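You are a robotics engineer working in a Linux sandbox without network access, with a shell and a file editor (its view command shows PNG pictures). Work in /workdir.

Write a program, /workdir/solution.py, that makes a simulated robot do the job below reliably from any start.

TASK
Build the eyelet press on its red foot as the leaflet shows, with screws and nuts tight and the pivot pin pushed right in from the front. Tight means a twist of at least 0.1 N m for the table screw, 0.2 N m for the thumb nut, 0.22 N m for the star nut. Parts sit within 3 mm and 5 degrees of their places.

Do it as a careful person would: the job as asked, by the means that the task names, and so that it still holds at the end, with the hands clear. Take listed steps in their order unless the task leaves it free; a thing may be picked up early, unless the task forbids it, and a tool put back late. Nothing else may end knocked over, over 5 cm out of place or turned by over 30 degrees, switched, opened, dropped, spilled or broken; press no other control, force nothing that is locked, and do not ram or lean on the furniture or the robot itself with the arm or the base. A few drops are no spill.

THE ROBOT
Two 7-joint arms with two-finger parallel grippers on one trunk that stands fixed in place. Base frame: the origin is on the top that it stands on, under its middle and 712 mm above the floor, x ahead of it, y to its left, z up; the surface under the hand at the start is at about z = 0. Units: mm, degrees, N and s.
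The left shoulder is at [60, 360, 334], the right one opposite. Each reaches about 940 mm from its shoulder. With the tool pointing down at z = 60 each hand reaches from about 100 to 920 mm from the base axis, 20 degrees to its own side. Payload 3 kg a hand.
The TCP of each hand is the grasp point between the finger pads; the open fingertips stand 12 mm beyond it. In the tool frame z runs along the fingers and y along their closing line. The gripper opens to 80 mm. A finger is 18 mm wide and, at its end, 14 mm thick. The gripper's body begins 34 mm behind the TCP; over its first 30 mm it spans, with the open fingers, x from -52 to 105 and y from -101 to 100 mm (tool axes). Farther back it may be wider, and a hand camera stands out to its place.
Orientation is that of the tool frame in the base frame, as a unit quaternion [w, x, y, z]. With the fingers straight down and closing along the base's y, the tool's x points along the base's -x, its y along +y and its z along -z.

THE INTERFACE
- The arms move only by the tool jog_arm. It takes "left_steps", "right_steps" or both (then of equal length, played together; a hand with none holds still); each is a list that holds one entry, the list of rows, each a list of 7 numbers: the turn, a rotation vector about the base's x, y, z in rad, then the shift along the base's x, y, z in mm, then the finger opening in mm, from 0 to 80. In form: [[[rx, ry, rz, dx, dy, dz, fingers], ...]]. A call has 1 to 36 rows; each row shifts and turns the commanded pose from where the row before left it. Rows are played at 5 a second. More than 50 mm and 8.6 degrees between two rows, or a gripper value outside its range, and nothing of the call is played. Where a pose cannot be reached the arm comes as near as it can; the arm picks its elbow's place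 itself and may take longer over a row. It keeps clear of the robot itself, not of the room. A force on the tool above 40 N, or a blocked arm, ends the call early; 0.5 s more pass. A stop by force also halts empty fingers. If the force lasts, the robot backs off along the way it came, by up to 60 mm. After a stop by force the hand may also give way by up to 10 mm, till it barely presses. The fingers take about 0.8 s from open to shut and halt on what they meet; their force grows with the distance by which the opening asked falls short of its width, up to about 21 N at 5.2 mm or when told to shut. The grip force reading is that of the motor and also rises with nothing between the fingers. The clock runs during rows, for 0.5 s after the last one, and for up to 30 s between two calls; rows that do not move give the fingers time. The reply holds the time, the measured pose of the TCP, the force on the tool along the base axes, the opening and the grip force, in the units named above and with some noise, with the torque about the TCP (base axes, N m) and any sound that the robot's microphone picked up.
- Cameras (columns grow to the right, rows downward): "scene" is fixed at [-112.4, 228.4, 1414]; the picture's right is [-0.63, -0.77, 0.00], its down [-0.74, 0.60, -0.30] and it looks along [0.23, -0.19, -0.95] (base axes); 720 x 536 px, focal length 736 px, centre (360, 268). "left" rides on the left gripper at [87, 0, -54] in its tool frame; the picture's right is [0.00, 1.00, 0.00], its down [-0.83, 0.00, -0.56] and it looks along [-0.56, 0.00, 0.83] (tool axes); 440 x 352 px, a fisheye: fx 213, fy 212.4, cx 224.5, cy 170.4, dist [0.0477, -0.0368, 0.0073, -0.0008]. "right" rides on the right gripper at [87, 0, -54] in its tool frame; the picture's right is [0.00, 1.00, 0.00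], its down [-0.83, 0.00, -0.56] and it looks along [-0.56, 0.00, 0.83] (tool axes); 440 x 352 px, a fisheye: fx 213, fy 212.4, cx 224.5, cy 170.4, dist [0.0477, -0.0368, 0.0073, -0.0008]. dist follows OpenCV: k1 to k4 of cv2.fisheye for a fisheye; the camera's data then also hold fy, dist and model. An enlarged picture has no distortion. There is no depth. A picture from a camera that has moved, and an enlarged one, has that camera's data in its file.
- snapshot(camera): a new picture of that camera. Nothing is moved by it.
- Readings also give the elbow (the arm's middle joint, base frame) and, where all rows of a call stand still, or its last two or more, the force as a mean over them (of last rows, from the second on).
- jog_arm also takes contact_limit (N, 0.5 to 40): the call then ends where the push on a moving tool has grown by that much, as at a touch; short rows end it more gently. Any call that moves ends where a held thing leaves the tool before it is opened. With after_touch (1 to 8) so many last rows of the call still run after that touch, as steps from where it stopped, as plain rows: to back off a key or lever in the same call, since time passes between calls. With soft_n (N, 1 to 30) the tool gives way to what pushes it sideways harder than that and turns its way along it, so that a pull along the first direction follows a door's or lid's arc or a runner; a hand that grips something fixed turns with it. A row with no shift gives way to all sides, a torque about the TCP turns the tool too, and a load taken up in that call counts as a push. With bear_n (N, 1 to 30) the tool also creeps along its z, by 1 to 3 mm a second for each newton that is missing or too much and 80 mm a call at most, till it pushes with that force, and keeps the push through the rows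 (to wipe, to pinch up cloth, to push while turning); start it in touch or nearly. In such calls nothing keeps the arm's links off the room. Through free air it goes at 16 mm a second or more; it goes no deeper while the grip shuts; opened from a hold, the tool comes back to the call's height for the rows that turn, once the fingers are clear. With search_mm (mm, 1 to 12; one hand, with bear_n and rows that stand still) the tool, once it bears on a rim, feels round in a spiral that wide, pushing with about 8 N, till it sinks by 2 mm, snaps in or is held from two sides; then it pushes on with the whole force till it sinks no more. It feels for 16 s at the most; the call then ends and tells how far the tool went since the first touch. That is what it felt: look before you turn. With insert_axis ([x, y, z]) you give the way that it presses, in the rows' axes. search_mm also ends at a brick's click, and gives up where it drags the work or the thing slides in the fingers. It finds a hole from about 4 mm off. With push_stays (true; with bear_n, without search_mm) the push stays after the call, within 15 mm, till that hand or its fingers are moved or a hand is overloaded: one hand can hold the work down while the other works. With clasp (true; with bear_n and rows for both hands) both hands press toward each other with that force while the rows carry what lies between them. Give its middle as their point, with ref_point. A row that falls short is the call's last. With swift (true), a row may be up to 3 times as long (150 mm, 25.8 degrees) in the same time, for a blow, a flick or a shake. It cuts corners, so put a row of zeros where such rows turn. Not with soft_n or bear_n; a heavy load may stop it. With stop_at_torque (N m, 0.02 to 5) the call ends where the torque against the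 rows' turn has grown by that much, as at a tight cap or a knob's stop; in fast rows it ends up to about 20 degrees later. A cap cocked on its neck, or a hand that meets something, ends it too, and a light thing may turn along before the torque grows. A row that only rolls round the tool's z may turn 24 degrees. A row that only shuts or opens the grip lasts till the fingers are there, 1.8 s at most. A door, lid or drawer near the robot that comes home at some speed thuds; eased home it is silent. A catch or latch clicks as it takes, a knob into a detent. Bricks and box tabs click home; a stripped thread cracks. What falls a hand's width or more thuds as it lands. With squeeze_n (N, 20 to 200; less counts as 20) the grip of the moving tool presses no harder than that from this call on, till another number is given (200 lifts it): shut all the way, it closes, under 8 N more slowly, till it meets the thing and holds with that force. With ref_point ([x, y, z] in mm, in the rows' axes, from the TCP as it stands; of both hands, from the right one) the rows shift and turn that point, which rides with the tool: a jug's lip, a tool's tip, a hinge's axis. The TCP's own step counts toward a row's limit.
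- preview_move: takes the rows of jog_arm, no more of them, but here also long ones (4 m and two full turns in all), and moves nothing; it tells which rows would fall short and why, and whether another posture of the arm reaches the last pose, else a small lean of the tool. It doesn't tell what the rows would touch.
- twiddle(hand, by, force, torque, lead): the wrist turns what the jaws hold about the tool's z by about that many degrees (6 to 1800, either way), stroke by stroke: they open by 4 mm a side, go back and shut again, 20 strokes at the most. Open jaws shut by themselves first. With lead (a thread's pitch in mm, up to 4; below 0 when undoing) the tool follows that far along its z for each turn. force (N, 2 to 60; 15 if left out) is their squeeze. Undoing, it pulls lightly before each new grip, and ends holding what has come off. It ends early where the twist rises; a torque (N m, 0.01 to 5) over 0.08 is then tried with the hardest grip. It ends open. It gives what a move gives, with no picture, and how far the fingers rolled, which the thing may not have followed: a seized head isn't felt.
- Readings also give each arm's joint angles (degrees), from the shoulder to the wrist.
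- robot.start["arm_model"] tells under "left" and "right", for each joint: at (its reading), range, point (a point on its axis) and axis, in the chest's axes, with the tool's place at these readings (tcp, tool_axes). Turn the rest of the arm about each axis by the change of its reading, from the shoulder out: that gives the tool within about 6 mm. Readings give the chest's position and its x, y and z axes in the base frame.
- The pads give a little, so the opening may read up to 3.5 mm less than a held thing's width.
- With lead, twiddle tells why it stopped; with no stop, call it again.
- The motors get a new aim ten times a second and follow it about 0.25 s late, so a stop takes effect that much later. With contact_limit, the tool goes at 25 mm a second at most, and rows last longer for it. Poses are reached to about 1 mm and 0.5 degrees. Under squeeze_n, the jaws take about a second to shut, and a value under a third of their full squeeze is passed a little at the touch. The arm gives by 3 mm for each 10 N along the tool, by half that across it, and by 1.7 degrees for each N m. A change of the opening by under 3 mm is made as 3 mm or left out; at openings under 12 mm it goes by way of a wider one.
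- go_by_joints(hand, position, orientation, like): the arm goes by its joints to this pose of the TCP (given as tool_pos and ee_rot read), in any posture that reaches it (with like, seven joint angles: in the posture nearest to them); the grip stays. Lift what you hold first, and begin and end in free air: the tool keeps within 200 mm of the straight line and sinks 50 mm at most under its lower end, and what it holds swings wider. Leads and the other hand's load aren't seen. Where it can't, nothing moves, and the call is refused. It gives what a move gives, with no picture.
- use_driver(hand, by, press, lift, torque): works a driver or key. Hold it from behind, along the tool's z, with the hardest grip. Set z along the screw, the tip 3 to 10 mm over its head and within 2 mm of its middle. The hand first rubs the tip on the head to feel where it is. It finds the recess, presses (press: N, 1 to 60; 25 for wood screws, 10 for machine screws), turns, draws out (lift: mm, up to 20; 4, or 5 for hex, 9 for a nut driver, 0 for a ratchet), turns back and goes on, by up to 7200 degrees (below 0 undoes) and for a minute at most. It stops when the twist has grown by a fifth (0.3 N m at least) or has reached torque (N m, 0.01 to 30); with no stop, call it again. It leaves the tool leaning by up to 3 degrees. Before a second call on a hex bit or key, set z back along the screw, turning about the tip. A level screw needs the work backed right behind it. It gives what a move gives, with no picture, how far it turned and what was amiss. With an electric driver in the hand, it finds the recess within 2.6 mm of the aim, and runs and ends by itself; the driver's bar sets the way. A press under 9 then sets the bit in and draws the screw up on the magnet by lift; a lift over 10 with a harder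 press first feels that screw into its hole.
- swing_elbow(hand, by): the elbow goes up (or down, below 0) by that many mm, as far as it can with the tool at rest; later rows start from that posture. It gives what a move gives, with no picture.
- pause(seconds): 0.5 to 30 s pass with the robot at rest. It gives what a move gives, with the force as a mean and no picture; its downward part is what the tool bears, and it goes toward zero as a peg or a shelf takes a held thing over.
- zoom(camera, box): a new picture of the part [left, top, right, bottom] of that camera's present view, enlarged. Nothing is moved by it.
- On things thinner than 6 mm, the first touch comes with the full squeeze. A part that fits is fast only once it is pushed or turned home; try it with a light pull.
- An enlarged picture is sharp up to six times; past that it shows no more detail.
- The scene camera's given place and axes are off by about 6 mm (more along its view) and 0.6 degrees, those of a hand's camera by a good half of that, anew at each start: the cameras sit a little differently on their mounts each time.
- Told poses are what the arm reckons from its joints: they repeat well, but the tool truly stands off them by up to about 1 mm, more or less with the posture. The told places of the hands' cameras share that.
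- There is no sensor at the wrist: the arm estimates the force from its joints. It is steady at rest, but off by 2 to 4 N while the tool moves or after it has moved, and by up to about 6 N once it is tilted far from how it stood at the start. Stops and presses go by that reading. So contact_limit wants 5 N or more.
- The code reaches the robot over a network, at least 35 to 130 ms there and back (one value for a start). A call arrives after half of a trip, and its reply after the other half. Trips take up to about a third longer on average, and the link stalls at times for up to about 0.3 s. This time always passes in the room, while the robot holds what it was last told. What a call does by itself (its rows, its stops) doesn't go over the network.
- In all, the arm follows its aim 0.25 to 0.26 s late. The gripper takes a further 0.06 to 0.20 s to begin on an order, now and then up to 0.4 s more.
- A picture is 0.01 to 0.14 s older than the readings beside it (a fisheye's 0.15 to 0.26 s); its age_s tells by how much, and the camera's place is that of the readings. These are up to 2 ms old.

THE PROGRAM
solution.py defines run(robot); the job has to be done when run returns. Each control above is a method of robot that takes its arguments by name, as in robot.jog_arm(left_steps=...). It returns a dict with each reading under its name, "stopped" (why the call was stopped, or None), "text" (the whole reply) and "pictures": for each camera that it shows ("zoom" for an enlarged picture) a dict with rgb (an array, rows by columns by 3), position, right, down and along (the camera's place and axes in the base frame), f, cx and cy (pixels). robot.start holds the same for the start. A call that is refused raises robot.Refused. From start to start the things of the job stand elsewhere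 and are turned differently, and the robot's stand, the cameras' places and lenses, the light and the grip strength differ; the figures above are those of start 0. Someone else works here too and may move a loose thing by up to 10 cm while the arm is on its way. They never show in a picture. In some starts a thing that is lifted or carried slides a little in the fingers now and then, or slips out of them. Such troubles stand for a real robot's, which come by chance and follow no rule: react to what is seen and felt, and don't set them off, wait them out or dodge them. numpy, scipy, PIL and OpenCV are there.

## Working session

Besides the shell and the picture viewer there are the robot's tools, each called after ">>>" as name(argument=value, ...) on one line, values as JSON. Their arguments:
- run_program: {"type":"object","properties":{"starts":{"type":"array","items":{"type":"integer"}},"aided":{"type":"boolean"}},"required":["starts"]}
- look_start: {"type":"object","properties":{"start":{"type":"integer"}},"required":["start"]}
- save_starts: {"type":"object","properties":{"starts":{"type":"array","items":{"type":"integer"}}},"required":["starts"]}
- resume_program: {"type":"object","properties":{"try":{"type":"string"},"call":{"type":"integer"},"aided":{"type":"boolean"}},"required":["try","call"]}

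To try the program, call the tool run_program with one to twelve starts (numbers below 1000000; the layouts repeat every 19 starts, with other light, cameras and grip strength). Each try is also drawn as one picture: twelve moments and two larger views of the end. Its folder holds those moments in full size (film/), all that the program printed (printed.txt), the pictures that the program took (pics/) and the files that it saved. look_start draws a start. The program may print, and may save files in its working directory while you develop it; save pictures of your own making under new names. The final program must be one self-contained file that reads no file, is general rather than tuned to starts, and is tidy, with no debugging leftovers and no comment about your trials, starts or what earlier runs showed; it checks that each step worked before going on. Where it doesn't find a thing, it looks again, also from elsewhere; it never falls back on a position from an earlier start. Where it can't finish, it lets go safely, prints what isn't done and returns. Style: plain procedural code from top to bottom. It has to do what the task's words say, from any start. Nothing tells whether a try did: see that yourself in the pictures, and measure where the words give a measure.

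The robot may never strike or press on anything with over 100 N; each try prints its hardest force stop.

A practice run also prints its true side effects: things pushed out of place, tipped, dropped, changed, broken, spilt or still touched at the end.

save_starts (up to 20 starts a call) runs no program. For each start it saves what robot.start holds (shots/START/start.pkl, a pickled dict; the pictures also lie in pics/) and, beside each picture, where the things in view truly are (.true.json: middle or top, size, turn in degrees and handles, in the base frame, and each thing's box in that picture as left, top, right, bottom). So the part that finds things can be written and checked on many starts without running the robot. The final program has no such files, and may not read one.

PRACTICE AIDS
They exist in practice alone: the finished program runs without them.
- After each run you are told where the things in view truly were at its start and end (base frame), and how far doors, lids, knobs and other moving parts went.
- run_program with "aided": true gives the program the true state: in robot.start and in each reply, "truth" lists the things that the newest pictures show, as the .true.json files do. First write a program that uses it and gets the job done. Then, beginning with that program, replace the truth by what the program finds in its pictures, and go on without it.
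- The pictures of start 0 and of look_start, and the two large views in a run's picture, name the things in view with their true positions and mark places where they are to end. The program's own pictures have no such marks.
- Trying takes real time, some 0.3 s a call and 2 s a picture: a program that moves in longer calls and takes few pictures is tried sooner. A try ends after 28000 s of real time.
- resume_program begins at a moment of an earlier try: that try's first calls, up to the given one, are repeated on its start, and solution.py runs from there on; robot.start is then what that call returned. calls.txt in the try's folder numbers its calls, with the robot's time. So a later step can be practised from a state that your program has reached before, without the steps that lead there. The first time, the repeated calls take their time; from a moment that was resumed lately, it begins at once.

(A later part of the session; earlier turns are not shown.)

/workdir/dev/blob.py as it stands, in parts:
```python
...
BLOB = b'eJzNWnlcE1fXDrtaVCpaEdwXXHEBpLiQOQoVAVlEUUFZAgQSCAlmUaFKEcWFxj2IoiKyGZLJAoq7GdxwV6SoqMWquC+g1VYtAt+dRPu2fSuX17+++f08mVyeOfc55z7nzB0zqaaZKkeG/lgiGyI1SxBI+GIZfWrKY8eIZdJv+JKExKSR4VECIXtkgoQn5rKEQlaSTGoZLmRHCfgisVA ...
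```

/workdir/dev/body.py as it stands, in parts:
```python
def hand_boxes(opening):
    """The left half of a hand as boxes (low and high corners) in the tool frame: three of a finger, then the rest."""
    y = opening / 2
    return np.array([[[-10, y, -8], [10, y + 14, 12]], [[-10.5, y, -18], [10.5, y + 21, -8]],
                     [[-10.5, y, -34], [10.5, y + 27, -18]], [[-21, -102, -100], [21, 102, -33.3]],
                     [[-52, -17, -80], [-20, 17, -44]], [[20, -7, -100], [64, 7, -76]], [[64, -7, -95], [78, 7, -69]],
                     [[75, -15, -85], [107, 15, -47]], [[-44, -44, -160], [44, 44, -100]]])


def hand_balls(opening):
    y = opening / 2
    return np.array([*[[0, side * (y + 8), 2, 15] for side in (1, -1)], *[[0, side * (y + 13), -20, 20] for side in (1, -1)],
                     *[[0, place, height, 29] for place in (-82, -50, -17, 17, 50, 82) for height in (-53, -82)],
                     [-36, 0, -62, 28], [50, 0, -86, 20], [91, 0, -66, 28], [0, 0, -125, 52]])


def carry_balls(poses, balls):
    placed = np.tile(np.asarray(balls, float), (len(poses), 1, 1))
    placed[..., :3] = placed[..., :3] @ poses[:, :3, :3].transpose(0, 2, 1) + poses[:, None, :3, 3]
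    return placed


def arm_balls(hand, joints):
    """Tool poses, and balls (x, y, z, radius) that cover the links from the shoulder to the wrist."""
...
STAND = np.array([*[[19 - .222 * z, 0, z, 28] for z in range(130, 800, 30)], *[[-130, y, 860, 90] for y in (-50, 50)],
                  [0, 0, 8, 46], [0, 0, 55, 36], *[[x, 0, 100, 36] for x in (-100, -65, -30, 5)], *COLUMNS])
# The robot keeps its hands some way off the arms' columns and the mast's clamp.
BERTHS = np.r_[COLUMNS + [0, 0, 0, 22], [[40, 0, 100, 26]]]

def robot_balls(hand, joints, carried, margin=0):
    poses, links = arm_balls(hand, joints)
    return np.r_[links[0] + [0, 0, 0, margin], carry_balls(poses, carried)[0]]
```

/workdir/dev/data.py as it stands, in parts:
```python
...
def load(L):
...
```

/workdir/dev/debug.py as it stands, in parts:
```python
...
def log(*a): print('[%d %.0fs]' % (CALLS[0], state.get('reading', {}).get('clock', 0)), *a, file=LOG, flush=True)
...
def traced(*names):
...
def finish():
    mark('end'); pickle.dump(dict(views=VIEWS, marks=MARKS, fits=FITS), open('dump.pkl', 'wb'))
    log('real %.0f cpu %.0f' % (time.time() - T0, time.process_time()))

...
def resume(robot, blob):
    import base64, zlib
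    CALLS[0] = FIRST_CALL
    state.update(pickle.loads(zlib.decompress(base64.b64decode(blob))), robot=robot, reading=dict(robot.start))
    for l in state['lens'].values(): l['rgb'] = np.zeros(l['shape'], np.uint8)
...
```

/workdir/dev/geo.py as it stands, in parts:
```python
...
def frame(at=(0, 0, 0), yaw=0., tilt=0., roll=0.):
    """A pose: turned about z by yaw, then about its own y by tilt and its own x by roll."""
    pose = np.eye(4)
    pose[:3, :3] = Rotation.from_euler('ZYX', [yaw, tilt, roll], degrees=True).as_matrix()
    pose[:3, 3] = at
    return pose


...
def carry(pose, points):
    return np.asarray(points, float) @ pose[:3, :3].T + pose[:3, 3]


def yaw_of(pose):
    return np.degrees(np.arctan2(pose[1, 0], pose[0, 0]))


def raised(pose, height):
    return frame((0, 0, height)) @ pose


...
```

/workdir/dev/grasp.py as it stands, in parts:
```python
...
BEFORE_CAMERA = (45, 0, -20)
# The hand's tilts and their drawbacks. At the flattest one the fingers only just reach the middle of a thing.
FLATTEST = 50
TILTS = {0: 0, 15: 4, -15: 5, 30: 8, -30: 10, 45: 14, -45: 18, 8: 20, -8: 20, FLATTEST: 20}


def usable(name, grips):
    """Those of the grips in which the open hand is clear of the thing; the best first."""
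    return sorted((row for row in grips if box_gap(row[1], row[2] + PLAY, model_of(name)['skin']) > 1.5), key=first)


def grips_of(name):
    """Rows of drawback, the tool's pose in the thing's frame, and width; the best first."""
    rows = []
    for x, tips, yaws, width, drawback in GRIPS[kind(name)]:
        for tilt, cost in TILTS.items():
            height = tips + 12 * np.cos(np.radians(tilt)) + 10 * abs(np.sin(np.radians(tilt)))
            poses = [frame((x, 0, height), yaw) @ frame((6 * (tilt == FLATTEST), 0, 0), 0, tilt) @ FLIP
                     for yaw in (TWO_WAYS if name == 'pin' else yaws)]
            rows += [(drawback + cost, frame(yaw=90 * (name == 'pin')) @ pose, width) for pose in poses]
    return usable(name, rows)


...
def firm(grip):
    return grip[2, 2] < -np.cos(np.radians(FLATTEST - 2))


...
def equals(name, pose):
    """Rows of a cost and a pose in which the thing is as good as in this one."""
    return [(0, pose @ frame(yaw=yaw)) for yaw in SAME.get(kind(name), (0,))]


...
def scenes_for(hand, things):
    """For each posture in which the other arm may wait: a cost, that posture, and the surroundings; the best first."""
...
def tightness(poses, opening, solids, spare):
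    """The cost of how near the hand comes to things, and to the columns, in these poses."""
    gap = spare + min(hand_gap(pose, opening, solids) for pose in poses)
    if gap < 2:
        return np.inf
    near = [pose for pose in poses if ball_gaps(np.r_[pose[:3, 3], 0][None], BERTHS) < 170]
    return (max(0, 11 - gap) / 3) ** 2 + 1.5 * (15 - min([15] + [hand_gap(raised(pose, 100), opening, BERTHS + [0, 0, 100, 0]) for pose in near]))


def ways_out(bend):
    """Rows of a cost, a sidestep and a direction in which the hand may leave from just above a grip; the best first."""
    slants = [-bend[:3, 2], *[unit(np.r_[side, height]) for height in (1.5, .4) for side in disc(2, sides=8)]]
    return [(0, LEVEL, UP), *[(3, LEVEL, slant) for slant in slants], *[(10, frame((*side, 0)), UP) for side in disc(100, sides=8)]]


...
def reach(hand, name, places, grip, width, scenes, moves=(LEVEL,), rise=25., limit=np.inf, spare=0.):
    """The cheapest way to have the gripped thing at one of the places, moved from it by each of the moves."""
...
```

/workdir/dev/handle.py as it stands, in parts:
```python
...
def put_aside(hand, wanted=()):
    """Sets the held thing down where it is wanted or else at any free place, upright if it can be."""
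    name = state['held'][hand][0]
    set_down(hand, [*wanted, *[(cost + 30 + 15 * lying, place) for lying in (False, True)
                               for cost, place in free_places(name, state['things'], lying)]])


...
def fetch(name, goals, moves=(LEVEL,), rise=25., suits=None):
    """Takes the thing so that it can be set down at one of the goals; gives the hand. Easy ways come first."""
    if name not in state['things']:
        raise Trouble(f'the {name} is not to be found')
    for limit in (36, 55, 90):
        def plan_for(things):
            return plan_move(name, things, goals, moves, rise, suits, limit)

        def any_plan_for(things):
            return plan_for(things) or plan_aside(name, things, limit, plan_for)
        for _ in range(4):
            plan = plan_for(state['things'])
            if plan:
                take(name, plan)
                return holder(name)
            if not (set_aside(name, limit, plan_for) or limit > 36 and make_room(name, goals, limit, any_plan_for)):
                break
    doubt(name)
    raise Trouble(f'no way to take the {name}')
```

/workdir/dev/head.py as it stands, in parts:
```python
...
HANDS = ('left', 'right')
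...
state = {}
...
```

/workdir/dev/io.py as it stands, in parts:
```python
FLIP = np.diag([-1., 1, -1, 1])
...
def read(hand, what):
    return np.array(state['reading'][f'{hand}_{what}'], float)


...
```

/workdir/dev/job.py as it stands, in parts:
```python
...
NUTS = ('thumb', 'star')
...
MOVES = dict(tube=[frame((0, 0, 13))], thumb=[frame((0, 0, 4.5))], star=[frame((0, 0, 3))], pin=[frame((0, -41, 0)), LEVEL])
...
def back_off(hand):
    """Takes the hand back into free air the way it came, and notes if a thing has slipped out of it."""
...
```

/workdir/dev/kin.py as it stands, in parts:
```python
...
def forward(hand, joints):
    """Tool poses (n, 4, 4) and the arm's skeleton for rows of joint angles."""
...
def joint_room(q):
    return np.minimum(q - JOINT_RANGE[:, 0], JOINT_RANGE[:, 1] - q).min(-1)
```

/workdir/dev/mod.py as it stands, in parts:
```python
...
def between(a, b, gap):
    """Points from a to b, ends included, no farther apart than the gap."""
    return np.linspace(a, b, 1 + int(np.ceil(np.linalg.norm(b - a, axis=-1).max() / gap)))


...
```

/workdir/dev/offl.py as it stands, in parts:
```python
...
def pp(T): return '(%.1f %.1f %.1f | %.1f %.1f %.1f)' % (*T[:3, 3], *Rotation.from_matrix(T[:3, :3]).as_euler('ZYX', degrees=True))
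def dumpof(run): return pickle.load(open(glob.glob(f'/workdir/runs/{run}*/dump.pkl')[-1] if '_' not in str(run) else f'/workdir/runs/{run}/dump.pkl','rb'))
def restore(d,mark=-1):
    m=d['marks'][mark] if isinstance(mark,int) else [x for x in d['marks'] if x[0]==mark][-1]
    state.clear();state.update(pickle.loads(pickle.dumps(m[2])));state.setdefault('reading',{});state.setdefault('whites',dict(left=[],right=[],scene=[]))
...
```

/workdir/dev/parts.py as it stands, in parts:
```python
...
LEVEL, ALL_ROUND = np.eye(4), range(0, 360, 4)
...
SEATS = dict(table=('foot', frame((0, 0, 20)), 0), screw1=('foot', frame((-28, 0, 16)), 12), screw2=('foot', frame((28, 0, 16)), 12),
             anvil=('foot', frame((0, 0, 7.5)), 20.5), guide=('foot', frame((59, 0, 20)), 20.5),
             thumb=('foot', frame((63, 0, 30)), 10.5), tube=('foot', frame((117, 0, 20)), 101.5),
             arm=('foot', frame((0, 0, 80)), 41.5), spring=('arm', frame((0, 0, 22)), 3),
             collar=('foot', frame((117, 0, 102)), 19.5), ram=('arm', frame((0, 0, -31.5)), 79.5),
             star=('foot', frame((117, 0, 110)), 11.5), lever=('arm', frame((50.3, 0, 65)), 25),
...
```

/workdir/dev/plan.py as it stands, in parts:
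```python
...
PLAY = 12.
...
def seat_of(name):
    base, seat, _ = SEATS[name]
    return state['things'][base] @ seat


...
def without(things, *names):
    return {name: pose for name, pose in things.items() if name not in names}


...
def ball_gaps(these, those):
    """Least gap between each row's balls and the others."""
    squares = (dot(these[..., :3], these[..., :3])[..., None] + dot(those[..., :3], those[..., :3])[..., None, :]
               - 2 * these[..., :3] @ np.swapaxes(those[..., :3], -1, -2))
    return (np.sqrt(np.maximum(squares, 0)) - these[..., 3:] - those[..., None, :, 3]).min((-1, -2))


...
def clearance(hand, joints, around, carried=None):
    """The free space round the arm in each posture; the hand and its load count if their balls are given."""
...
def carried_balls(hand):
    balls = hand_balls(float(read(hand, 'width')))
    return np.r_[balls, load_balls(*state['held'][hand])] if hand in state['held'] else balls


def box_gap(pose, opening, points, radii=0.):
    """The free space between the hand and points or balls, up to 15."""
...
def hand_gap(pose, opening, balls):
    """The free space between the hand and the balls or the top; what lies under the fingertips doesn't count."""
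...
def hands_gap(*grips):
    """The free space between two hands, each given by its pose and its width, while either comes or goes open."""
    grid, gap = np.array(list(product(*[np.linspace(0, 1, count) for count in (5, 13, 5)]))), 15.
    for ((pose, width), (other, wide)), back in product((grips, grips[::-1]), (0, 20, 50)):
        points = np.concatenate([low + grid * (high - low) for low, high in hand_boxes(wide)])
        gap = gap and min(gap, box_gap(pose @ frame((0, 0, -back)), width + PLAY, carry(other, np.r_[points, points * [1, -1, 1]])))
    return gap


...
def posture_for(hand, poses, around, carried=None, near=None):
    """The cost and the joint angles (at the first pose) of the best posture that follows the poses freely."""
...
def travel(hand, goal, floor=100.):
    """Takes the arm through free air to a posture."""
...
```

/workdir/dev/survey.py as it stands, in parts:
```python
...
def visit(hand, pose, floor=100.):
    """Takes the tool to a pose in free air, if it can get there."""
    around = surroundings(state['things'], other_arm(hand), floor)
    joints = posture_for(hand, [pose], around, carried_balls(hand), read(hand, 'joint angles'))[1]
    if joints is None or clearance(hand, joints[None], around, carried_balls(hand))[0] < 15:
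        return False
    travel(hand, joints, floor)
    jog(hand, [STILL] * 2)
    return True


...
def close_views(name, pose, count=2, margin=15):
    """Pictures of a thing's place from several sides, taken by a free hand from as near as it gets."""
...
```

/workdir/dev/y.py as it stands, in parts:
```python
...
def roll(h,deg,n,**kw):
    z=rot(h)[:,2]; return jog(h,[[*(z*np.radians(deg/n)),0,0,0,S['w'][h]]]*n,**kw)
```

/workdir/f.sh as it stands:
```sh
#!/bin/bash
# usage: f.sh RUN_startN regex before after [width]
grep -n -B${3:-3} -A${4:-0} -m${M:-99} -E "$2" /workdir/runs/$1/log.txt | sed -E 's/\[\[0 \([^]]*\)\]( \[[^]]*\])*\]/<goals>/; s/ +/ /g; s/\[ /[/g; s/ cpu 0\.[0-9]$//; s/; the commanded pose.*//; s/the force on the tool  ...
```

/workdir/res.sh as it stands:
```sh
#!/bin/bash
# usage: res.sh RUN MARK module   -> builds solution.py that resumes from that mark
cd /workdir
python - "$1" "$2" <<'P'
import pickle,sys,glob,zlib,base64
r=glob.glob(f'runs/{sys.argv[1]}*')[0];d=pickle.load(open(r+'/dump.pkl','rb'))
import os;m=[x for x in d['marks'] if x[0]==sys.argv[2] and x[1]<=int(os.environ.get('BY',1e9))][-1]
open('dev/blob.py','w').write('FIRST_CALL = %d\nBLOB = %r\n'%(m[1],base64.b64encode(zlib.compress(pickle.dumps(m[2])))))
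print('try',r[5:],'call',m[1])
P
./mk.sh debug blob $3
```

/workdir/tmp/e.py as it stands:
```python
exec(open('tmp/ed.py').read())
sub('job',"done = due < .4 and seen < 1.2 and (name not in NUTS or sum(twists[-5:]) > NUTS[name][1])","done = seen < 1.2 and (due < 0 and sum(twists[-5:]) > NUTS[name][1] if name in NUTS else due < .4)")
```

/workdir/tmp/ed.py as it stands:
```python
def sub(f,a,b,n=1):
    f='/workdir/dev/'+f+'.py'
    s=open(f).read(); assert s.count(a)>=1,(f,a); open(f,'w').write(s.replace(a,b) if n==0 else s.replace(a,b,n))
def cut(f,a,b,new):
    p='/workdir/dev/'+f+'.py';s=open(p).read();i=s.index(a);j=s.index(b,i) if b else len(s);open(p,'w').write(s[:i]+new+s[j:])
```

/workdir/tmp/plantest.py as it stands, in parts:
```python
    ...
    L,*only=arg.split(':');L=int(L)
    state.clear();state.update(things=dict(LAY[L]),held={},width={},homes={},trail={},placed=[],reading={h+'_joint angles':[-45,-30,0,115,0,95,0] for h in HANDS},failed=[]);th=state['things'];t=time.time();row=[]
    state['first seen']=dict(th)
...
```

```bash
cd /workdir && cat runs/053_start103/printed.txt
```

```text
True [ 31.9   7.5  15.7 139.7  46.3  79.3  29.1]
0 10 88 0 None 
0 25 88 0 64.5 20: the arm would meet the robot's body;
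0 40 88 0 64.5 20: the arm would meet the robot's body;
0 60 88 0 45.0 19: the arm would meet the robot's body;
0 75 88 0 44.0 21: the arm would meet the robot's body;
0 90 88 0 43.5 22: the arm would meet the robot's body;
0 105 88 0 33.0 27: the arm would meet the robot's body;
0 120 88 0 None 
0 135 88 0 None 
0 150 88 0 None 
0 200 88 0 None 
-20 100 88 0 44.5 28: the arm would meet the robot's body;
20 100 88 0 44.0 21: the arm would meet the robot's body;
40 100 88 0 43.0 23: the arm would meet the robot's body;
60 100 88 0 None 1: the arm would meet the robot's body; 
80 100 88 0 None 1: joint 4 at its end (1 is at the shoul
0 17 30 0 73.5 26: the arm would meet the robot's body;
0 17 30 30 64.5 20: the arm would meet the robot's body;
0 17 30 60 85.5 26: the arm would meet the robot's body;
0 17 45 0 49.0 27: the arm would meet the robot's body;
0 17 45 30 62.0 25: the arm would meet the robot's body;
0 17 45 60 82.5 24: the arm would meet the robot's body;
0 17 50 0 48.5 20: the arm would meet the robot's body;
0 17 50 30 61.0 27: the arm would meet the robot's body;
0 17 50 60 82.0 25: the arm would meet the robot's body;
0 17 52 0 48.0 21: the arm would meet the robot's body;
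0 17 52 30 60.5 20: the arm would meet the robot's body;
0 17 52 60 81.5 26: the arm would meet the robot's body;
0 42 50 0 62.5 24: the arm would meet the robot's body;
0 42 50 30 77.5 26: the arm would meet the robot's body;
```

```bash
cd /workdir && grep -c REFUSED runs/04[1-8]*/log.txt | grep -v ':0'; M=30 ./f.sh 042_start100 "REFUSED|would meet|TROUBLE" 1 0 260 | head -70
```

```text
runs/041_start76/log.txt:3
runs/042_start100/log.txt:46
runs/042_start103/log.txt:1
runs/042_start107/log.txt:9
runs/042_start97/log.txt:7
runs/042_start99/log.txt:12
runs/046_start96/log.txt:2
513-[1526 2811s] take star <left tilt 30 cost 11 21 wait 30 at (225.4 -362.4 21.4 | 37.0 30.0 0) top [303. -362. 163.]> RAISED Blocked('the fingers missed the star')
514:[1526 2811s] TROUBLE mount star the fingers missed the star
--
520-[1596 2877s] found star (224.0 -362.8 0 | 37.9 0 0) 0.65 0.40 0.38 0.38 0.37 0.32 0.29 0.25 0.23 0.17
521:[1599 2896s] REFUSED go_by_joints it found no way there; nothing moved
522:[1600 2898s] REFUSED go_by_joints it found no way there; nothing moved
523:[1600 2898s] REFUSED go_by_joints it found no way there; nothing moved
524:[1603 2904s] REFUSED go_by_joints it found no way there; nothing moved
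525:[1606 2909s] > jog_arm right hand out of reach, approached as far as the arm can: row 3 (row 3: the arm would meet the robot's body; short by 5.0 mm and 1.0 degrees)
526:[1612 2921s] REFUSED go_by_joints it found no way there; nothing moved
527:[1613 2923s] REFUSED go_by_joints it found no way there; nothing moved
528:[1614 2925s] REFUSED go_by_joints it found no way there; nothing moved
529:[1617 2930s] > jog_arm right hand out of reach, approached as far as the arm can: row 3 (row 3: the arm would meet the robot's body; short by 3.0 mm and 1.0 degrees)
530-[1617 2930s] refresh RAISED Blocked('the right arm was stopped on its way')
531:[1617 2930s] TROUBLE mount star the right arm was stopped on its way
--
537-[1702 2993s] found star (223.9 -363.3 -0.7 | 37.4 0 0) 0.68 0.47 0.37 0.37 0.36 0.31 0.25 0.24 0.19 0.19
538:[1704 3014s] REFUSED go_by_joints it found no way there; nothing moved
539:[1705 3015s] REFUSED go_by_joints it found no way there; nothing moved
540:[1705 3015s] REFUSED go_by_joints it found no way there; nothing moved
541:[1707 3020s] REFUSED go_by_joints it found no way there; nothing moved
542:[1709 3024s] > jog_arm right hand out of reach, approached as far as the arm can: row 5 (row 5: the arm would meet the robot's body; short by 5.0 mm and 1.0 degrees)
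543:[1716 3036s] REFUSED go_by_joints it found no way there; nothing moved
544:[1717 3038s] REFUSED go_by_joints it found no way there; nothing moved
545:[1717 3038s] REFUSED go_by_joints it found no way there; nothing moved
546:[1719 3043s] REFUSED go_by_joints it found no way there; nothing moved
547:[1721 3047s] > jog_arm right hand out of reach, approached as far as the arm can: row 3 (row 3: the arm would meet the robot's body; short by 5.0 mm and 1.0 degrees)
548-[1721 3047s] refresh RAISED Blocked('the right arm was stopped on its way')
549:[1721 3047s] TROUBLE mount star the right arm was stopped on its way
--
555-[1808 3255s] found star (225.4 -362.9 0 | 37.3 0 0) 0.69 0.45 0.40 0.38 0.37 0.32 0.32 0.25 0.21 0.20
556:[1810 3270s] REFUSED go_by_joints it found no way there; nothing moved
557:[1811 3272s] REFUSED go_by_joints it found no way there; nothing moved
558:[1812 3274s] REFUSED go_by_joints it found no way there; nothing moved
559:[1814 3279s] > jog_arm right hand out of reach, approached as far as the arm can: row 8 (row 8: the arm would meet the robot's body; short by 5.0 mm and 1.0 degrees)
560:[1817 3282s] REFUSED go_by_joints it found no way there; nothing moved
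561:[1817 3282s] REFUSED go_by_joints it found no way there; nothing moved
562:[1817 3282s] REFUSED go_by_joints it found no way there; nothing moved
563:[1820 3286s] REFUSED go_by_joints it found no way there; nothing moved
```

```bash
cd /workdir && grep -E "REFUSED|JOINTS|would meet|TROUBLE" runs/048_start107/log.txt | cut -c1-330 | head -20; grep -E "REFUSED|JOINTS|would meet|TROUBLE|EXAMINE" runs/042_start99/log.txt | cut -c1-230 | head -40
```

```text
[685 1173s] TROUBLE drive screw2 the left hand was stopped: stopped in row 15 (left hand): the arm was blocked; the commanded pose is now the measured one
[1499 2734s] TROUBLE mount star the fingers missed the star
[1586 2836s] EXAMINE star [ 159.99 -178.44    6.83] views 355 357 0.58 (160.1 -179.7 0.2 | 40.3 0.0 0.0) 0.58 (160.1 -179.7 0.2 | 40.2 -0.0 -0.0)
[1599 2896s] TROUBLE mount star the fingers missed the star
[1702 3004s] REFUSED go_by_joints it found no way there; nothing moved
[1703 3006s] REFUSED go_by_joints it found no way there; nothing moved
[1704 3008s] REFUSED go_by_joints it found no way there; nothing moved
[1707 3012s]   > jog_arm right hand out of reach, approached as far as the arm can: row 4 (row 4: the arm would meet the robot's body; short by 4.0 mm and 1.0 degrees) / hardest press of base, trunk or arm so far: 48 N
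[1709 3013s] EXAMINE star [ 159.33 -179.08    6.66] views 435 437 0.50 (160.4 -178.9 0.1 | 39.9 -0.0 0.0) 0.49 (160.4 -178.9 0.0 | 39.8 -0.0 -0.0)
[1719 3087s] EXAMINE star [333.01 -51.84 118.  ] views 438 440 0.18 (330.9 -96.0 37.2 | -179.9 0.0 90.0) 0.16 (299.2 -83.2 17.2 | -0.7 -0.0 90.0)
[1732 3149s] EXAMINE star [ 380.96 -393.21   14.94] views 441 443 0.18 (369.0 -385.3 17.2 | -8.7 -0.0 90.0) 0.18 (401.0 -408.5 16.0 | 139.6 -0.0 180.0)
[1745 3175s] EXAMINE star [283.56 -28.36  17.22] views 444 446 0.10 (269.0 -32.7 119.2 | 0.5 -0.0 90.0) 0.07 (273.6 -44.1 118.0 | 8.7 0.0 180.0)
[1762 3212s] EXAMINE star [666.   229.89  17.53] views 447 449 0.19 (679.7 216.4 17.2 | -29.2 0.0 90.0) 0.16 (673.1 247.5 16.0 | 141.2 -0.0 -180.0)
[1780 3266s] TROUBLE mount star the fingers missed the star
[1864 3351s] REFUSED go_by_joints it found no way there; nothing moved
[1865 3353s] REFUSED go_by_joints it found no way there; nothing moved
[1866 3354s] REFUSED go_by_joints it found no way there; nothing moved
[1869 3358s]   > jog_arm right hand out of reach, approached as far as the arm can: row 3 (row 3: the arm would meet the robot's body; short by 4.0 mm and 1.0 degrees) / hardest press of base, trunk or arm so far: 48 N
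[1871 3360s] EXAMINE star [ 159.49 -178.48    6.57] views 513 515 0.48 (159.9 -178.4 0.1 | 40.4 -0.0 0.0) 0.47 (159.9 -178.4 0.0 | 40.3 -0.0 0.0)
[1881 3382s] EXAMINE star [333.01 -51.84 118.  ] views 516 518 0.16 (365.0 -82.3 17.2 | -13.5 -0.0 90.0) 0.16 (322.3 -96.1 36.2 | 179.4 -0.0 90.0)
[1892 3414s] EXAMINE star [ 397.94 -411.73   16.93] views 519 521 0.24 (365.4 -418.6 17.2 | 172.4 -0.0 90.0) 0.22 (376.4 -398.9 17.2 | -7.9 0.0 90.0)
[1907 3444s] EXAMINE star [69.87 21.41 15.3 ] views 522 524 0.15 (39.6 -9.0 17.2 | 89.3 0.0 90.0) 0.14 (33.2 -6.5 20.0 | 64.4 -0.1 91.0)
[1922 3480s] EXAMINE star [668.81 224.55  16.65] views 525 527 0.23 (677.2 218.6 17.2 | -24.2 -0.0 90.0) 0.16 (677.7 218.1 17.2 | -24.4 -0.5 89.6)
[1933 3522s] TROUBLE mount star the right hand fell short
[2037 3770s] TROUBLE mount star the fingers missed the star
[2131 3848s] REFUSED go_by_joints it found no way there; nothing moved
[2132 3849s] REFUSED go_by_joints it found no way there; nothing moved
[2133 3852s] REFUSED go_by_joints it found no way there; nothing moved
[2143 3867s] REFUSED go_by_joints it found no way there; nothing moved
[2144 3868s] REFUSED go_by_joints it found no way there; nothing moved
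[2145 3870s] REFUSED go_by_joints it found no way there; nothing moved
[2150 3876s] EXAMINE star [ 158.22 -178.79    6.78] views 676 678 0.63 (159.5 -179.4 0.2 | 40.6 -0.0 0.0) 0.61 (159.5 -179.4 0.2 | 40.5 -0.0 0.0)
```

```bash
cd /workdir && cat > tmp/vis.py <<'E'
exec(open('dev/offl.py').read())
def cyl(b):
    x,y,z,r=np.moveaxis(b,-1,0)
    return np.hypot(np.maximum(0,np.hypot(x-60,abs(y)-360)-90),np.maximum(0,abs(z-92)-48))-12-r
def go_by_joints(hand,a,b):
    w=between(a,b,2);P,B=arm_balls(hand,w);H=carry_balls(P,hand_balls(80))
    print('  ',hand,b.round(),pp(P[-1]@FLIP),'cyl hand %.0f links %.0f'%(cyl(H).min(),cyl(B[:,3:]).min()),'mast %.0f upper-mast %.0f'%(ball_gaps(B[:,7:],STAND[:-10]).min(),ball_gaps(B[:,:7],STAND[:-10]).min()),'self %.0f'%ball_gaps(np.concatenate([B[:,16:],H],1),B[:,:6]).min())
    setq(hand,b)
def setq(hand,q):
    T=forward(hand,q)[0][0];state['reading'].update({hand+'_joint angles':q,hand+'_tool_pos':T[:3,3],hand+'_ee_rot':np.roll(Rotation.from_matrix(T[:3,:3]).as_quat(),1),hand+'_width':48})
jog=lambda *a,**k:None
regard=lambda *a:[0]
for run in ('042_start99','042_start107'):
    d=dumpof(run);restore(d)
    for at in ((224,-363),(159.4,-179),(297,-425)):
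        for h in HANDS: setq(h,np.array([-45.,-30,0,115,0,95,0]))
        print(run,at);state['held']={};state['things'].pop('star',0)
        close_views('star',frame((*at,0)),3,40)
E
python tmp/vis.py
```

```text
042_start99 (224, -363)
   right [-70. -11.  41. 117. -16.  87.  28.] (434.0 -621.6 403.6 | -56.0 3.9 -28.0) cyl hand 405 links 179 mast 188 upper-mast 182 self 263
   right [-95.   7.  83. 120. -32.  80.  56.] (513.6 -556.1 310.4 | -54.0 -4.8 -29.3) cyl hand 369 links 187 mast 264 upper-mast 248 self 254
   right [-111.   39.   95.  147.  -51.   76.   50.] (389.5 -489.8 161.6 | -29.7 16.2 -18.4) cyl hand 186 links 173 mast 316 upper-mast 229 self 128
   right [-128.   70.  108.  173.  -70.   72.   45.] (324.0 -363.0 168.0 | -0.0 -0.0 0.0) cyl hand 85 links 142 mast 373 upper-mast 214 self 16
   right [-86.  29. 102. 133. -45.  92.  30.] (460.0 -366.6 259.1 | 3.9 23.6 -27.5) cyl hand 85 links 142 mast 371 upper-mast 214 self 16
   right [-51.   4.  58. 143. -51.  87.   4.] (407.8 -470.3 216.6 | 10.4 50.5 -46.1) cyl hand 192 links 179 mast 286 upper-mast 248 self 157
   right [-17. -21.  15. 153. -57.  82. -22.] (368.7 -542.7 317.4 | 22.1 56.9 -42.6) cyl hand 189 links 183 mast 194 upper-mast 213 self 168
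   right [ 17. -45. -29. 163. -64.  77. -49.] (339.9 -540.5 299.1 | 68.7 40.4 -9.2) cyl hand 201 links 167 mast 190 upper-mast 199 self 82
   right [ 52. -70. -72. 173. -70.  72. -75.] (324.0 -363.0 168.0 | 120.0 -0.0 -0.0) cyl hand 94 links 142 mast 270 upper-mast 199 self 16
   right [  55.  -77.  -73.  164.  -76.   90. -161.] (354.9 -441.6 186.0 | -158.4 -5.4 7.8) cyl hand 94 links 134 mast 373 upper-mast 214 self 16
   right [  52.  -70.  -72.  173.  -70.   72. -195.] (324.0 -363.0 168.0 | -120.0 0.0 0.0) cyl hand 93 links 134 mast 373 upper-mast 214 self 16
042_start99 (159.4, -179)
   right [-28. -24.  16. 130. -54.  54. -48.] (537.8 -548.4 510.9 | 46.0 36.0 -47.1) cyl hand 442 links 179 mast 188 upper-mast 182 self 296
   right [ -12.  -18.   33.  145. -108.   13.  -95.] (523.0 -154.7 318.1 | -121.1 38.2 46.9) cyl hand 342 links 182 mast 182 upper-mast 209 self 170
   right [   5.  -12.   49.  160. -161.  -29. -143.] (159.4 -179.0 148.0 | -0.0 -0.0 0.0) cyl hand 38 links 132 mast 179 upper-mast 201 self 19
   right [   2.  -20.   51.  148. -152.  -20.  -75.] (251.0 -49.4 219.9 | -71.8 11.9 24.8) cyl hand 38 links 132 mast 166 upper-mast 201 self 19
   right [   1.  -16.   52.  154. -155.  -24.    9.] (208.4 -113.5 175.0 | -157.9 12.9 -4.6) cyl hand 126 links 179 mast 166 upper-mast 202 self 54
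   right [   0.  -13.   52.  161. -158.  -29.   93.] (159.4 -179.0 148.0 | 120.0 0.0 -0.0) cyl hand 39 links 132 mast 172 upper-mast 202 self 15
   right [   3.  -18.   33.  156. -155.  -11.   75.] (315.8 -145.0 192.6 | 119.2 1.2 -29.5) cyl hand 40 links 132 mast 175 upper-mast 202 self 15
   right [   5.  -12.   49.  160. -161.  -29.  -23.] (159.4 -179.0 148.0 | -120.0 0.0 0.0) cyl hand 67 links 132 mast 179 upper-mast 201 self 19
042_start99 (297, -425)
   right [ -7. -23. -26. 128.  53.  53. -57.] (537.5 -577.3 520.6 | -21.4 -47.5 41.4) cyl hand 447 links 179 mast 188 upper-mast 182 self 296
   right [  32.  -17.  -52.  141.  107.   12. -114.] (547.4 -574.0 313.3 | -26.3 -54.5 24.3) cyl hand 325 links 182 mast 234 upper-mast 199 self 180
   right [  70.  -10.  -79.  153.  160.  -30. -171.] (297.0 -425.0 148.0 | -0.0 -0.0 0.0) cyl hand 62 links 157 mast 289 upper-mast 202 self 41
   right [ 70. -10. -79. 153. 160. -30. -51.] (297.0 -425.0 148.0 | -120.0 0.0 -0.0) cyl hand 55 links 157 mast 308 upper-mast 231 self 31
   right [ 70. -10. -79. 153. 160. -30.  69.] (297.0 -425.0 148.0 | 120.0 -0.0 -0.0) cyl hand 58 links 157 mast 308 upper-mast 231 self 35
   right [ 70. -10. -79. 153. 160. -30. -51.] (297.0 -425.0 148.0 | -120.0 0.0 -0.0) cyl hand 58 links 157 mast 308 upper-mast 231 self 35
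042_start107 (224, -363)
   right [-69.  -8.  34. 126. -19.  84.  10.] (368.2 -657.7 332.0 | -44.8 19.9 -26.6) cyl hand 347 links 179 mast 188 upper-mast 182 self 236
   right [-94.  14.  68. 137. -38.  74.  19.] (381.5 -596.2 173.2 | -25.4 28.1 -24.9) cyl hand 244 links 186 mast 283 upper-mast 249 self 183
   right [-118.   36.  103.  148.  -57.   63.   29.] (442.3 -494.4 191.3 | -3.5 6.1 -13.1) cyl hand 218 links 175 mast 361 upper-mast 223 self 153
   right [-128.   70.  108.  173.  -70.   72.   45.] (324.0 -363.0 168.0 | -0.0 -0.0 0.0) cyl hand 85 links 142 mast 373 upper-mast 214 self 16
   right [-110.   35.   94.  129.  -46.   95.   20.] (404.4 -586.1 243.2 | -16.1 30.6 -17.7) cyl hand 85 links 142 mast 373 upper-mast 214 self 16
   right [-70.   9.  52. 140. -52.  90.  -4.] (341.4 -606.6 207.0 | -1.8 57.1 -35.0) cyl hand 197 links 175 mast 342 upper-mast 231 self 185
   right [-29. -18.  11. 151. -58.  84. -28.] (313.0 -625.1 312.0 | 16.0 61.1 -33.0) cyl hand 195 links 185 mast 217 upper-mast 224 self 172
   right [ 11. -44. -31. 162. -64.  78. -51.] (314.3 -580.2 294.4 | 65.4 40.9 -5.0) cyl hand 204 links 168 mast 196 upper-mast 200 self 84
   right [ 52. -70. -72. 173. -70.  72. -75.] (324.0 -363.0 168.0 | 120.0 -0.0 -0.0) cyl hand 94 links 142 mast 256 upper-mast 199 self 16
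   right [  49.  -77.  -74.  166.  -70.   67. -107.] (389.5 -401.0 215.4 | 141.8 3.0 -14.4) cyl hand 94 links 133 mast 373 upper-mast 212 self 16
   right [  52.  -70.  -72.  173.  -70.   72. -195.] (324.0 -363.0 168.0 | -120.0 0.0 0.0) cyl hand 93 links 133 mast 373 upper-mast 212 self 16
042_start107 (159.4, -179)
   right [-28. -24.  16. 130. -54.  54. -48.] (537.8 -548.4 510.9 | 46.0 36.0 -47.1) cyl hand 442 links 179 mast 188 upper-mast 182 self 296
   right [ -12.  -18.   33.  145. -108.   13.  -95.] (523.0 -154.7 318.1 | -121.1 38.2 46.9) cyl hand 342 links 182 mast 182 upper-mast 209 self 170
   right [   5.  -12.   49.  160. -161.  -29. -143.] (159.4 -179.0 148.0 | -0.0 -0.0 0.0) cyl hand 38 links 132 mast 179 upper-mast 201 self 19
   right [  -5.  -11.   45.  151. -157.  -19.  -71.] (285.2 -125.1 174.7 | -87.4 11.8 15.1) cyl hand 38 links 132 mast 179 upper-mast 201 self 19
   right [  -2.  -12.   49.  156. -158.  -24.   11.] (218.4 -145.9 157.7 | -164.6 8.3 -4.9) cyl hand 101 links 160 mast 179 upper-mast 204 self 46
   right [   0.  -13.   52.  161. -158.  -29.   93.] (159.4 -179.0 148.0 | 120.0 0.0 -0.0) cyl hand 36 links 132 mast 175 upper-mast 203 self 15
   right [   9.  -20.   51.  140. -153.  -18.  -30.] (240.7 23.0 270.1 | -106.2 34.0 13.5) cyl hand 40 links 132 mast 147 upper-mast 200 self 15
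   right [   5.  -12.   49.  160. -161.  -29.  -23.] (159.4 -179.0 148.0 | -120.0 0.0 0.0) cyl hand 67 links 132 mast 147 upper-mast 200 self 19
042_start107 (297, -425)
   right [ -7. -23. -26. 128.  53.  53. -57.] (537.5 -577.3 520.6 | -21.4 -47.5 41.4) cyl hand 447 links 179 mast 188 upper-mast 182 self 296
   right [  32.  -17.  -52.  141.  107.   12. -114.] (547.4 -574.0 313.3 | -26.3 -54.5 24.3) cyl hand 325 links 182 mast 234 upper-mast 199 self 180
   right [  70.  -10.  -79.  153.  160.  -30. -171.] (297.0 -425.0 148.0 | -0.0 -0.0 0.0) cyl hand 62 links 157 mast 289 upper-mast 202 self 41
   right [ 70. -10. -79. 153. 160. -30. -51.] (297.0 -425.0 148.0 | -120.0 0.0 -0.0) cyl hand 55 links 157 mast 308 upper-mast 231 self 31
   right [ 70. -10. -79. 153. 160. -30.  69.] (297.0 -425.0 148.0 | 120.0 -0.0 -0.0) cyl hand 58 links 157 mast 308 upper-mast 231 self 35
   right [ 70. -10. -79. 153. 160. -30. -51.] (297.0 -425.0 148.0 | -120.0 0.0 -0.0) cyl hand 58 links 157 mast 308 upper-mast 231 self 35
```

```bash
cd /workdir && cp -r dev dev_old9 && cat tmp/ed.py && python - <<'E'
exec(open('tmp/ed.py').read())
sub('body',"""                     [[75, -15, -85], [107, 15, -47]], [[-44, -44, -160], [44, 44, -100]]])
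""","""                     [[75, -15, -85], [96, 15, -47]], [[96, -15, -85], [102, 15, -51.5]], [[102, -15, -85], [107, 15, -56]],
                     [[-44, -44, -160], [44, 44, -100]]])


def hand_points(opening):
    grid = np.array(list(product(*[np.linspace(0, 1, count) for count in (5, 13, 5)])))
    points = np.concatenate([low + grid * (high - low) for low, high in hand_boxes(opening)])
    return np.r_[points, points * [1, -1, 1]]
""")
cut('body',"# The robot keeps its hands","def robot_balls","""# The robot keeps itself out of a zone round each arm's column: balls that cover it, and its radius at some heights.
BERTHS = np.array([[60, side * 360, z, radius] for side in (1, -1) for z, radius in ((55, 106), (125, 106), (190, 88), (250, 90))])
BERTH_HEIGHTS, BERTH_RADII = (26, 32, 152, 158, 280), (90, 102, 102, 70, 92)


def berth_gap(pose, opening):
    x, y, z = carry(pose, hand_points(opening)).T
    return (np.hypot(x - 60, np.abs(y) - 360) - np.interp(z, BERTH_HEIGHTS, BERTH_RADII)).min()


""")
sub('plan',"""    grid, gap = np.array(list(product(*[np.linspace(0, 1, count) for count in (5, 13, 5)]))), 15.
    for ((pose, width), (other, wide)), back in product((grips, grips[::-1]), (0, 20, 50)):
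        points = np.concatenate([low + grid * (high - low) for low, high in hand_boxes(wide)])
        gap = gap and min(gap, box_gap(pose @ frame((0, 0, -back)), width + PLAY, carry(other, np.r_[points, points * [1, -1, 1]])))
""","""    gap = 15.
    for ((pose, width), (other, wide)), back in product((grips, grips[::-1]), (0, 20, 50)):
        gap = gap and min(gap, box_gap(pose @ frame((0, 0, -back)), width + PLAY, carry(other, hand_points(wide))))
""")
sub('body',"""def hand_points(opening):
    grid = np.array(list(product(*[np.linspace(0, 1, count) for count in (5, 13, 5)])))
""","""def hand_points(opening):
    grid = np.mgrid[0:1:5j, 0:1:13j, 0:1:5j].reshape(3, -1).T
""")
cut('grasp',"# The hand's tilts and their drawbacks.","def usable","""# The hand's tilts and their drawbacks.
TILTS = {0: 0, 15: 4, -15: 5, 30: 8, -30: 10, 45: 14, -45: 18, 8: 20, -8: 20, 50: 20, 55: 24, 52: 34}
# At its flattest tilts the hand stays back by so much that the fingers only just reach the middle of a thing.
SETBACKS = {50: 6, 55: 7, 52: 15}


""")
sub('grasp',"frame((6 * (tilt == FLATTEST), 0, 0), 0, tilt)","frame((SETBACKS.get(tilt, 0), 0, 0), 0, tilt)")
sub('grasp',"np.radians(FLATTEST - 2)","np.radians(min(SETBACKS) - 2)")
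cut('grasp',"    near = [pose for pose in poses if ball_gaps","def ways_out","""    berth = min([15] + [berth_gap(pose, opening) for pose in poses if ball_gaps(np.r_[pose[:3, 3], 0][None], BERTHS) < 170])
    return np.inf if berth < 1 else (max(0, 11 - gap) / 3) ** 2 + ((15 - berth) / 3) ** 2


""")
sub('survey',"""    if joints is None or clearance(hand, joints[None], around, carried_balls(hand))[0] < 15:
        return False
    travel(hand, joints, floor)
""","""    if joints is None or joint_room(joints) < 8 or clearance(hand, joints[None], around, carried_balls(hand))[0] < 15:
        return False
    try:
        travel(hand, joints, floor)
    except Blocked:
        return False
""")
E
grep -n FLATTEST dev/{grasp,handle,job,drive,plan}.py; cat > tmp/bt.py <<'E'
exec(open('dev/offl.py').read())
for t,r in ((15,190),(30,162.5),(40,144.5),(45,135.5),(50,126.5),(53,121),(56,115.5),(60,108),(-40,113),(-35,119),(-30,125),(-15,141),(-1,153.5)):
    b=50;o=np.array([np.cos(np.radians(b)),np.sin(np.radians(b)),0])
    print(t,'%.1f'%berth_gap(frame(o*r+[60,-360,19],b+180*(t<0))@frame(tilt=t)@FLIP,48),end='; ')
E
python tmp/bt.py
sed -i "s/^def colgap.*/colgap=berth_gap\ndef _x(T,op):/; s/if c<37/if c<15/" tmp/plantest.py
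(timeout 550 python tmp/plantest.py 8:star 12:star 16:collar 0:star 9:star > tmp/p1.txt 2>&1 & timeout 550 python tmp/plantest.py 3:star 14:collar 17:collar:star 5:collar 8:guide > tmp/p2.txt 2>&1; wait); cat tmp/p1.txt tmp/p2.txt
```

```text
def sub(f,a,b,n=1):
    f='/workdir/dev/'+f+'.py'
    s=open(f).read(); assert s.count(a)>=1,(f,a); open(f,'w').write(s.replace(a,b) if n==0 else s.replace(a,b,n))
def cut(f,a,b,new):
    p='/workdir/dev/'+f+'.py';s=open(p).read();i=s.index(a);j=s.index(b,i) if b else len(s);open(p,'w').write(s[:i]+new+s[j:])
15 -0.9; 30 -4.2; 40 -3.5; 45 -2.6; 50 -1.6; 53 -1.3; 56 -1.2; 60 -1.3; -40 -0.6; -35 -0.4; -30 -0.0; -15 0.2; -1 0.3; 8 35s star (114 -251) take r52:51~ col11, star down (200 100):1, star (200 100) take r0:10
12 30s star (176 -354) take l52:66~^ col4, star down (300 140):2, star (300 140) take r0:10
Traceback (most recent call last):
  File "/workdir/tmp/plantest.py", line 29, in <module>
    fetch(n,equals(n,seat_of(n)),moves,25 if n=='pin' else max(25,entry+6)-moves[0][2,3],upright if n in NUTS else firm);state['held'].clear()
    ~~~~~^^^^^^^^^^^^^^^^^^^^^^^^^^^^^^^^^^^^^^^^^^^^^^^^^^^^^^^^^^^^^^^^^^^^^^^^^^^^^^^^^^^^^^^^^^^^^^^^^^^^^^^^^^^^^^^
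  File "handle.py", line 307, in fetch
  File "survey.py", line 226, in doubt
KeyError: 'doubted'
3 39s star (170 -286) take l-30:40~^ col8, star down (280 160):3, star (280 160) take r0:4
14 11s collar (187 334) take r-30:45~^ col4
17 40s star (160 -457) take r50:30, star down (240 120):9, star (240 120) take l0:20~
5 7s collar (160 268) take r-30:27~ col11
8 82s guide (84 234) take r-30:54~ col3, guide down (260 180):1, guide (260 180) take r-15:20 [82s]
```

```bash
cd /workdir && sed -i "s/failed=\[\])/failed=[],doubted=[])/" tmp/plantest.py && cat > tmp/hard.py <<'E'
exec(open('dev/offl.py').read())
LAY=pickle.load(open('tmp/layouts.pkl','rb'))
for a in sys.argv[1:]:
    L,n=a.split(':');L=int(L)
    state.clear();state.update(things=dict(LAY[L]),held={},width={},homes={},trail={},placed=[],reading={h+'_joint angles':[-45,-30,0,115,0,95,0] for h in HANDS},failed=[]);th=state['things']
    for m in SEATS:
        if m==n: break
        th[m]=seat_of(m)
    print(L,n,pp(th[n]),{k:v[:2,3].round() for k,v in th.items() if np.linalg.norm((v-th[n])[:2,3])<250},'side',th['fan'][1,3]+440)
    for hand in HANDS:
      sc=scenes_for(hand,without(th,n));around=sc[0][2]
      solids=np.r_[np.c_[around['points'], np.zeros(len(around['points']))], STAND]
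      for dr,g,width in grips_of(n):
            tilt=np.degrees(np.arcsin(g[2,0]))
            if abs(tilt)<29: continue
            ok=[(yaw_of(P),tightness([P@g,raised(P@g,10),raised(P@g,25)],width+PLAY,solids,0),hand_gap(P@g,width+PLAY,solids),berth_gap(P@g,width+PLAY),posture_for(hand,[P@g],around)[0]) for _,P in equals(n,th[n])]
            ok=[o for o in ok if o[3]>-3]
            p=reach(hand,n,equals(n,th[n]),g,width,sc)
            if ok: print('  ',hand,'%.0f'%tilt,width,dr,np.round(ok).tolist(),*(('cost %.0f'%p['cost'],'yaw %.0f'%yaw_of(p['place']),p['joints'].round(),p['top'][:3,3].round()) if p else ()))
E
python tmp/hard.py 8:star 12:star 16:collar
```

```text
8 star (114.0 -251.0 0.0 | 114.0 0.0 0.0) {'tray': array([ 349., -322.]), 'driver': array([219., -89.]), 'tube': array([ 333., -153.]), 'collar': array([ 333., -153.]), 'pin': array([ 301., -397.]), 'star': array([ 114., -251.])} side 782.8570923908278
   left -45 36 18 [[-126.0, inf, 0.0, 12.0, 5.0]]
   left 50 36 20 [[54.0, inf, 10.0, -2.0, 8.0]]
   left -45 38 21 [[-126.0, inf, 0.0, 9.0, 10.0]]
   left 55 36 24 [[54.0, 11.0, 4.0, 8.0, 1.0]] cost 22 yaw 54 [100.   3. -23. 144. 102.  41.  41.] [ 118. -145.  196.]
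   left 55 38 27 [[-6.0, inf, 4.0, 3.0, inf], [54.0, 21.0, 4.0, 6.0, 12.0]] cost 46 yaw 54 [105.  19. -23. 131. 146.  28.  29.] [ 150. -209.  146.]
   left 52 36 34 [[114.0, inf, 2.0, 2.0, inf], [54.0, 3.0, 7.0, 11.0, 2.0]] cost 12 yaw 54 [ 86.   8.  -0. 139. 109.  32.  41.] [  60. -176.  179.]
   left 52 38 37 [[-6.0, inf, 7.0, 5.0, 33.0], [54.0, 6.0, 7.0, 8.0, 8.0]] cost 25 yaw 54 [ 73.  13.   6. 133. 141.  21.  25.] [ 170. -181.  163.]
   right -45 36 18 [[-126.0, inf, 0.0, 12.0, 9.0]]
   right 50 36 20 [[54.0, inf, 10.0, -2.0, 6.0]]
   right -45 38 21 [[-126.0, inf, 0.0, 9.0, 9.0]]
   right 55 36 24 [[54.0, 11.0, 4.0, 8.0, 4.0]] cost 24 yaw 54 [ 66.  -2. -11. 154.   1.  83.   1.] [ 173. -190.  163.]
   right 55 38 27 [[-6.0, inf, 4.0, 3.0, inf], [54.0, 21.0, 4.0, 6.0, 3.0]] cost 40 yaw 54 [ 21. -25.  54. 160.   2.  89. -23.] [ 150. -209.  206.]
   right 52 36 34 [[114.0, inf, 2.0, 2.0, inf], [54.0, 3.0, 7.0, 11.0, 4.0]] cost 14 yaw 54 [ 62.  -4.  -7. 155.   1.  81.   1.] [ 178. -184.  163.]
   right 52 38 37 [[-6.0, inf, 7.0, 5.0, 38.0], [54.0, 6.0, 7.0, 8.0, 4.0]] cost 21 yaw 54 [ 72.  -5.  -3. 157. -12.  80.  -7.] [ 170. -181.  163.]
12 star (176.0 -354.0 0.0 | -103.0 0.0 0.0) {'tray': array([ 343., -345.]), 'star': array([ 176., -354.]), 'pin': array([ 288., -415.])} side 785.0021231855898
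   left -45 36 18 [[-163.0, inf, 0.0, 6.0, 13.0]]
   left -45 38 21 [[137.0, inf, 0.0, 5.0, inf]]
   left 55 36 24 [[17.0, 25.0, 4.0, 2.0, 2.0]] cost 38 yaw 17 [61. 44.  4. 72. 52. 81. 65.] [ 233. -352.  266.]
   left 55 38 27 [[-43.0, 27.0, 4.0, 2.0, inf]]
   left 52 36 34 [[-43.0, inf, 7.0, -2.0, inf], [17.0, 15.0, 6.0, 4.0, 3.0]] cost 29 yaw 17 [64. 43. -0. 71. 52. 82. 65.] [ 240. -350.  266.]
   left 52 38 37 [[-43.0, 17.0, 6.0, 4.0, inf], [17.0, inf, 7.0, -1.0, 11.0]]
   right -45 36 18 [[-163.0, inf, 0.0, 6.0, 10.0]]
   right -45 38 21 [[137.0, inf, 0.0, 5.0, 10.0]]
   right 55 36 24 [[17.0, 25.0, 4.0, 2.0, 4.0]] cost 40 yaw 17 [ 20. -29.  -4. 154.  -1. 110.   1.] [ 218. -317.  306.]
   right 55 38 27 [[-43.0, 27.0, 4.0, 2.0, 4.0]] cost 44 yaw -43 [ -5. -31.   4. 156.  11. 110.   9.] [ 218. -320.  306.]
   right 52 36 34 [[-43.0, inf, 7.0, -2.0, 6.0], [17.0, 15.0, 6.0, 4.0, 4.0]] cost 31 yaw 17 [ 20. -30.  -4. 153.  -1. 108.   1.] [ 226. -314.  306.]
   right 52 38 37 [[-43.0, 17.0, 6.0, 4.0, 4.0], [17.0, inf, 7.0, -1.0, 9.0]] cost 33 yaw -43 [ -5. -32.   4. 155.  11. 108.   9.] [ 226. -322.  306.]
16 collar (83.0 468.0 0.0 | -74.0 0.0 0.0) {'collar': array([ 83., 468.])} side 988.0
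   left -45 32 18 [[-119.0, inf, 0.0, -1.0, 11.0], [-104.0, inf, 0.0, 3.0, 11.0], [-89.0, inf, 0.0, 0.0, 10.0]]
   left 55 32 24 [[76.0, inf, 0.0, -1.0, 4.0]]
   left 52 32 34 [[61.0, inf, 3.0, -2.0, 5.0], [76.0, 29.0, 3.0, 1.0, 5.0], [91.0, inf, 3.0, -1.0, 5.0]] cost 46 yaw 76 [-83. -34.  -0. 155.  -7. 111.  -7.] [ 51. 518. 321.]
   right -45 32 18 [[-119.0, inf, 0.0, -1.0, inf], [-104.0, inf, 0.0, 3.0, inf], [-89.0, inf, 0.0, 0.0, inf]]
   right 55 32 24 [[76.0, inf, 0.0, -1.0, inf]]
   right 52 32 34 [[61.0, inf, 3.0, -2.0, inf], [76.0, 29.0, 3.0, 1.0, inf], [91.0, inf, 3.0, -1.0, inf]]
```

```bash
cd /workdir && python - <<'E'
exec(open('tmp/ed.py').read())
sub('body',"[[75, -15, -85], [96, 15, -47]], [[96, -15, -85], [102, 15, -51.5]], [[102, -15, -85], [107, 15, -56]],","[[75, -15, -85], [94, 15, -47]], [[94, -15, -85], [101, 15, -52]], [[101, -15, -85], [107, 15, -57]],")
sub('grasp',"berth = min([15] + ","berth = min([9] + ")
sub('grasp',"np.inf if berth < 1 else (max(0, 11 - gap) / 3) ** 2 + ((15 - berth) / 3) ** 2","np.inf if berth < 0 else (max(0, 11 - gap) / 3) ** 2 + ((9 - berth) / 2) ** 2")
sub('handle',"for limit in (36, 55, 90):","for limit in (36, 55, 120):")
E
python tmp/bt.py; cat > dev/e17.py <<'E'
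def run(robot):
    resume(robot, BLOB)
    try:
        th = state['things']
        near = sorted((np.hypot(T[0, 3] - 60, abs(T[1, 3]) - 360), n) for n, T in th.items() if n in SEATS)
        for r, name in near:
            if r > 136: continue
            try:
                moves = MOVES.get(name, [LEVEL])
                hand = fetch(name, equals(name, seat_of(name)), moves, max(25, SEATS[name][2] + 6) - moves[0][2, 3], upright if name in NUTS else firm)
                put_aside(hand); print(name, r, 'ok')
            except Trouble as e:
                print(name, r, e)
                for hand in HANDS: back_off(hand)
    except Exception: log(traceback.format_exc()); print(traceback.format_exc())
    finish()
traced('plan_move', 'take', 'bring', 'set_down', 'make_room')
E
ls runs/041_start73 runs/041_start66; ./res.sh 042_start103 "take_stock parts" e17
```

```text
15 -0.6; 30 -3.7; 40 -2.8; 45 -1.9; 50 -0.6; 53 -0.3; 56 -0.1; 60 -0.3; -40 -0.6; -35 -0.4; -30 -0.0; -15 0.2; -1 0.3; runs/041_start66:
calls.txt
dump.pkl
film
film.png
log.txt
pics
printed.txt
solution.py

runs/041_start73:
calls.txt
dump.pkl
film
film.png
log.txt
pics
printed.txt
solution.py
try 042_start103 call 214
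2373 /workdir/solution.py
```

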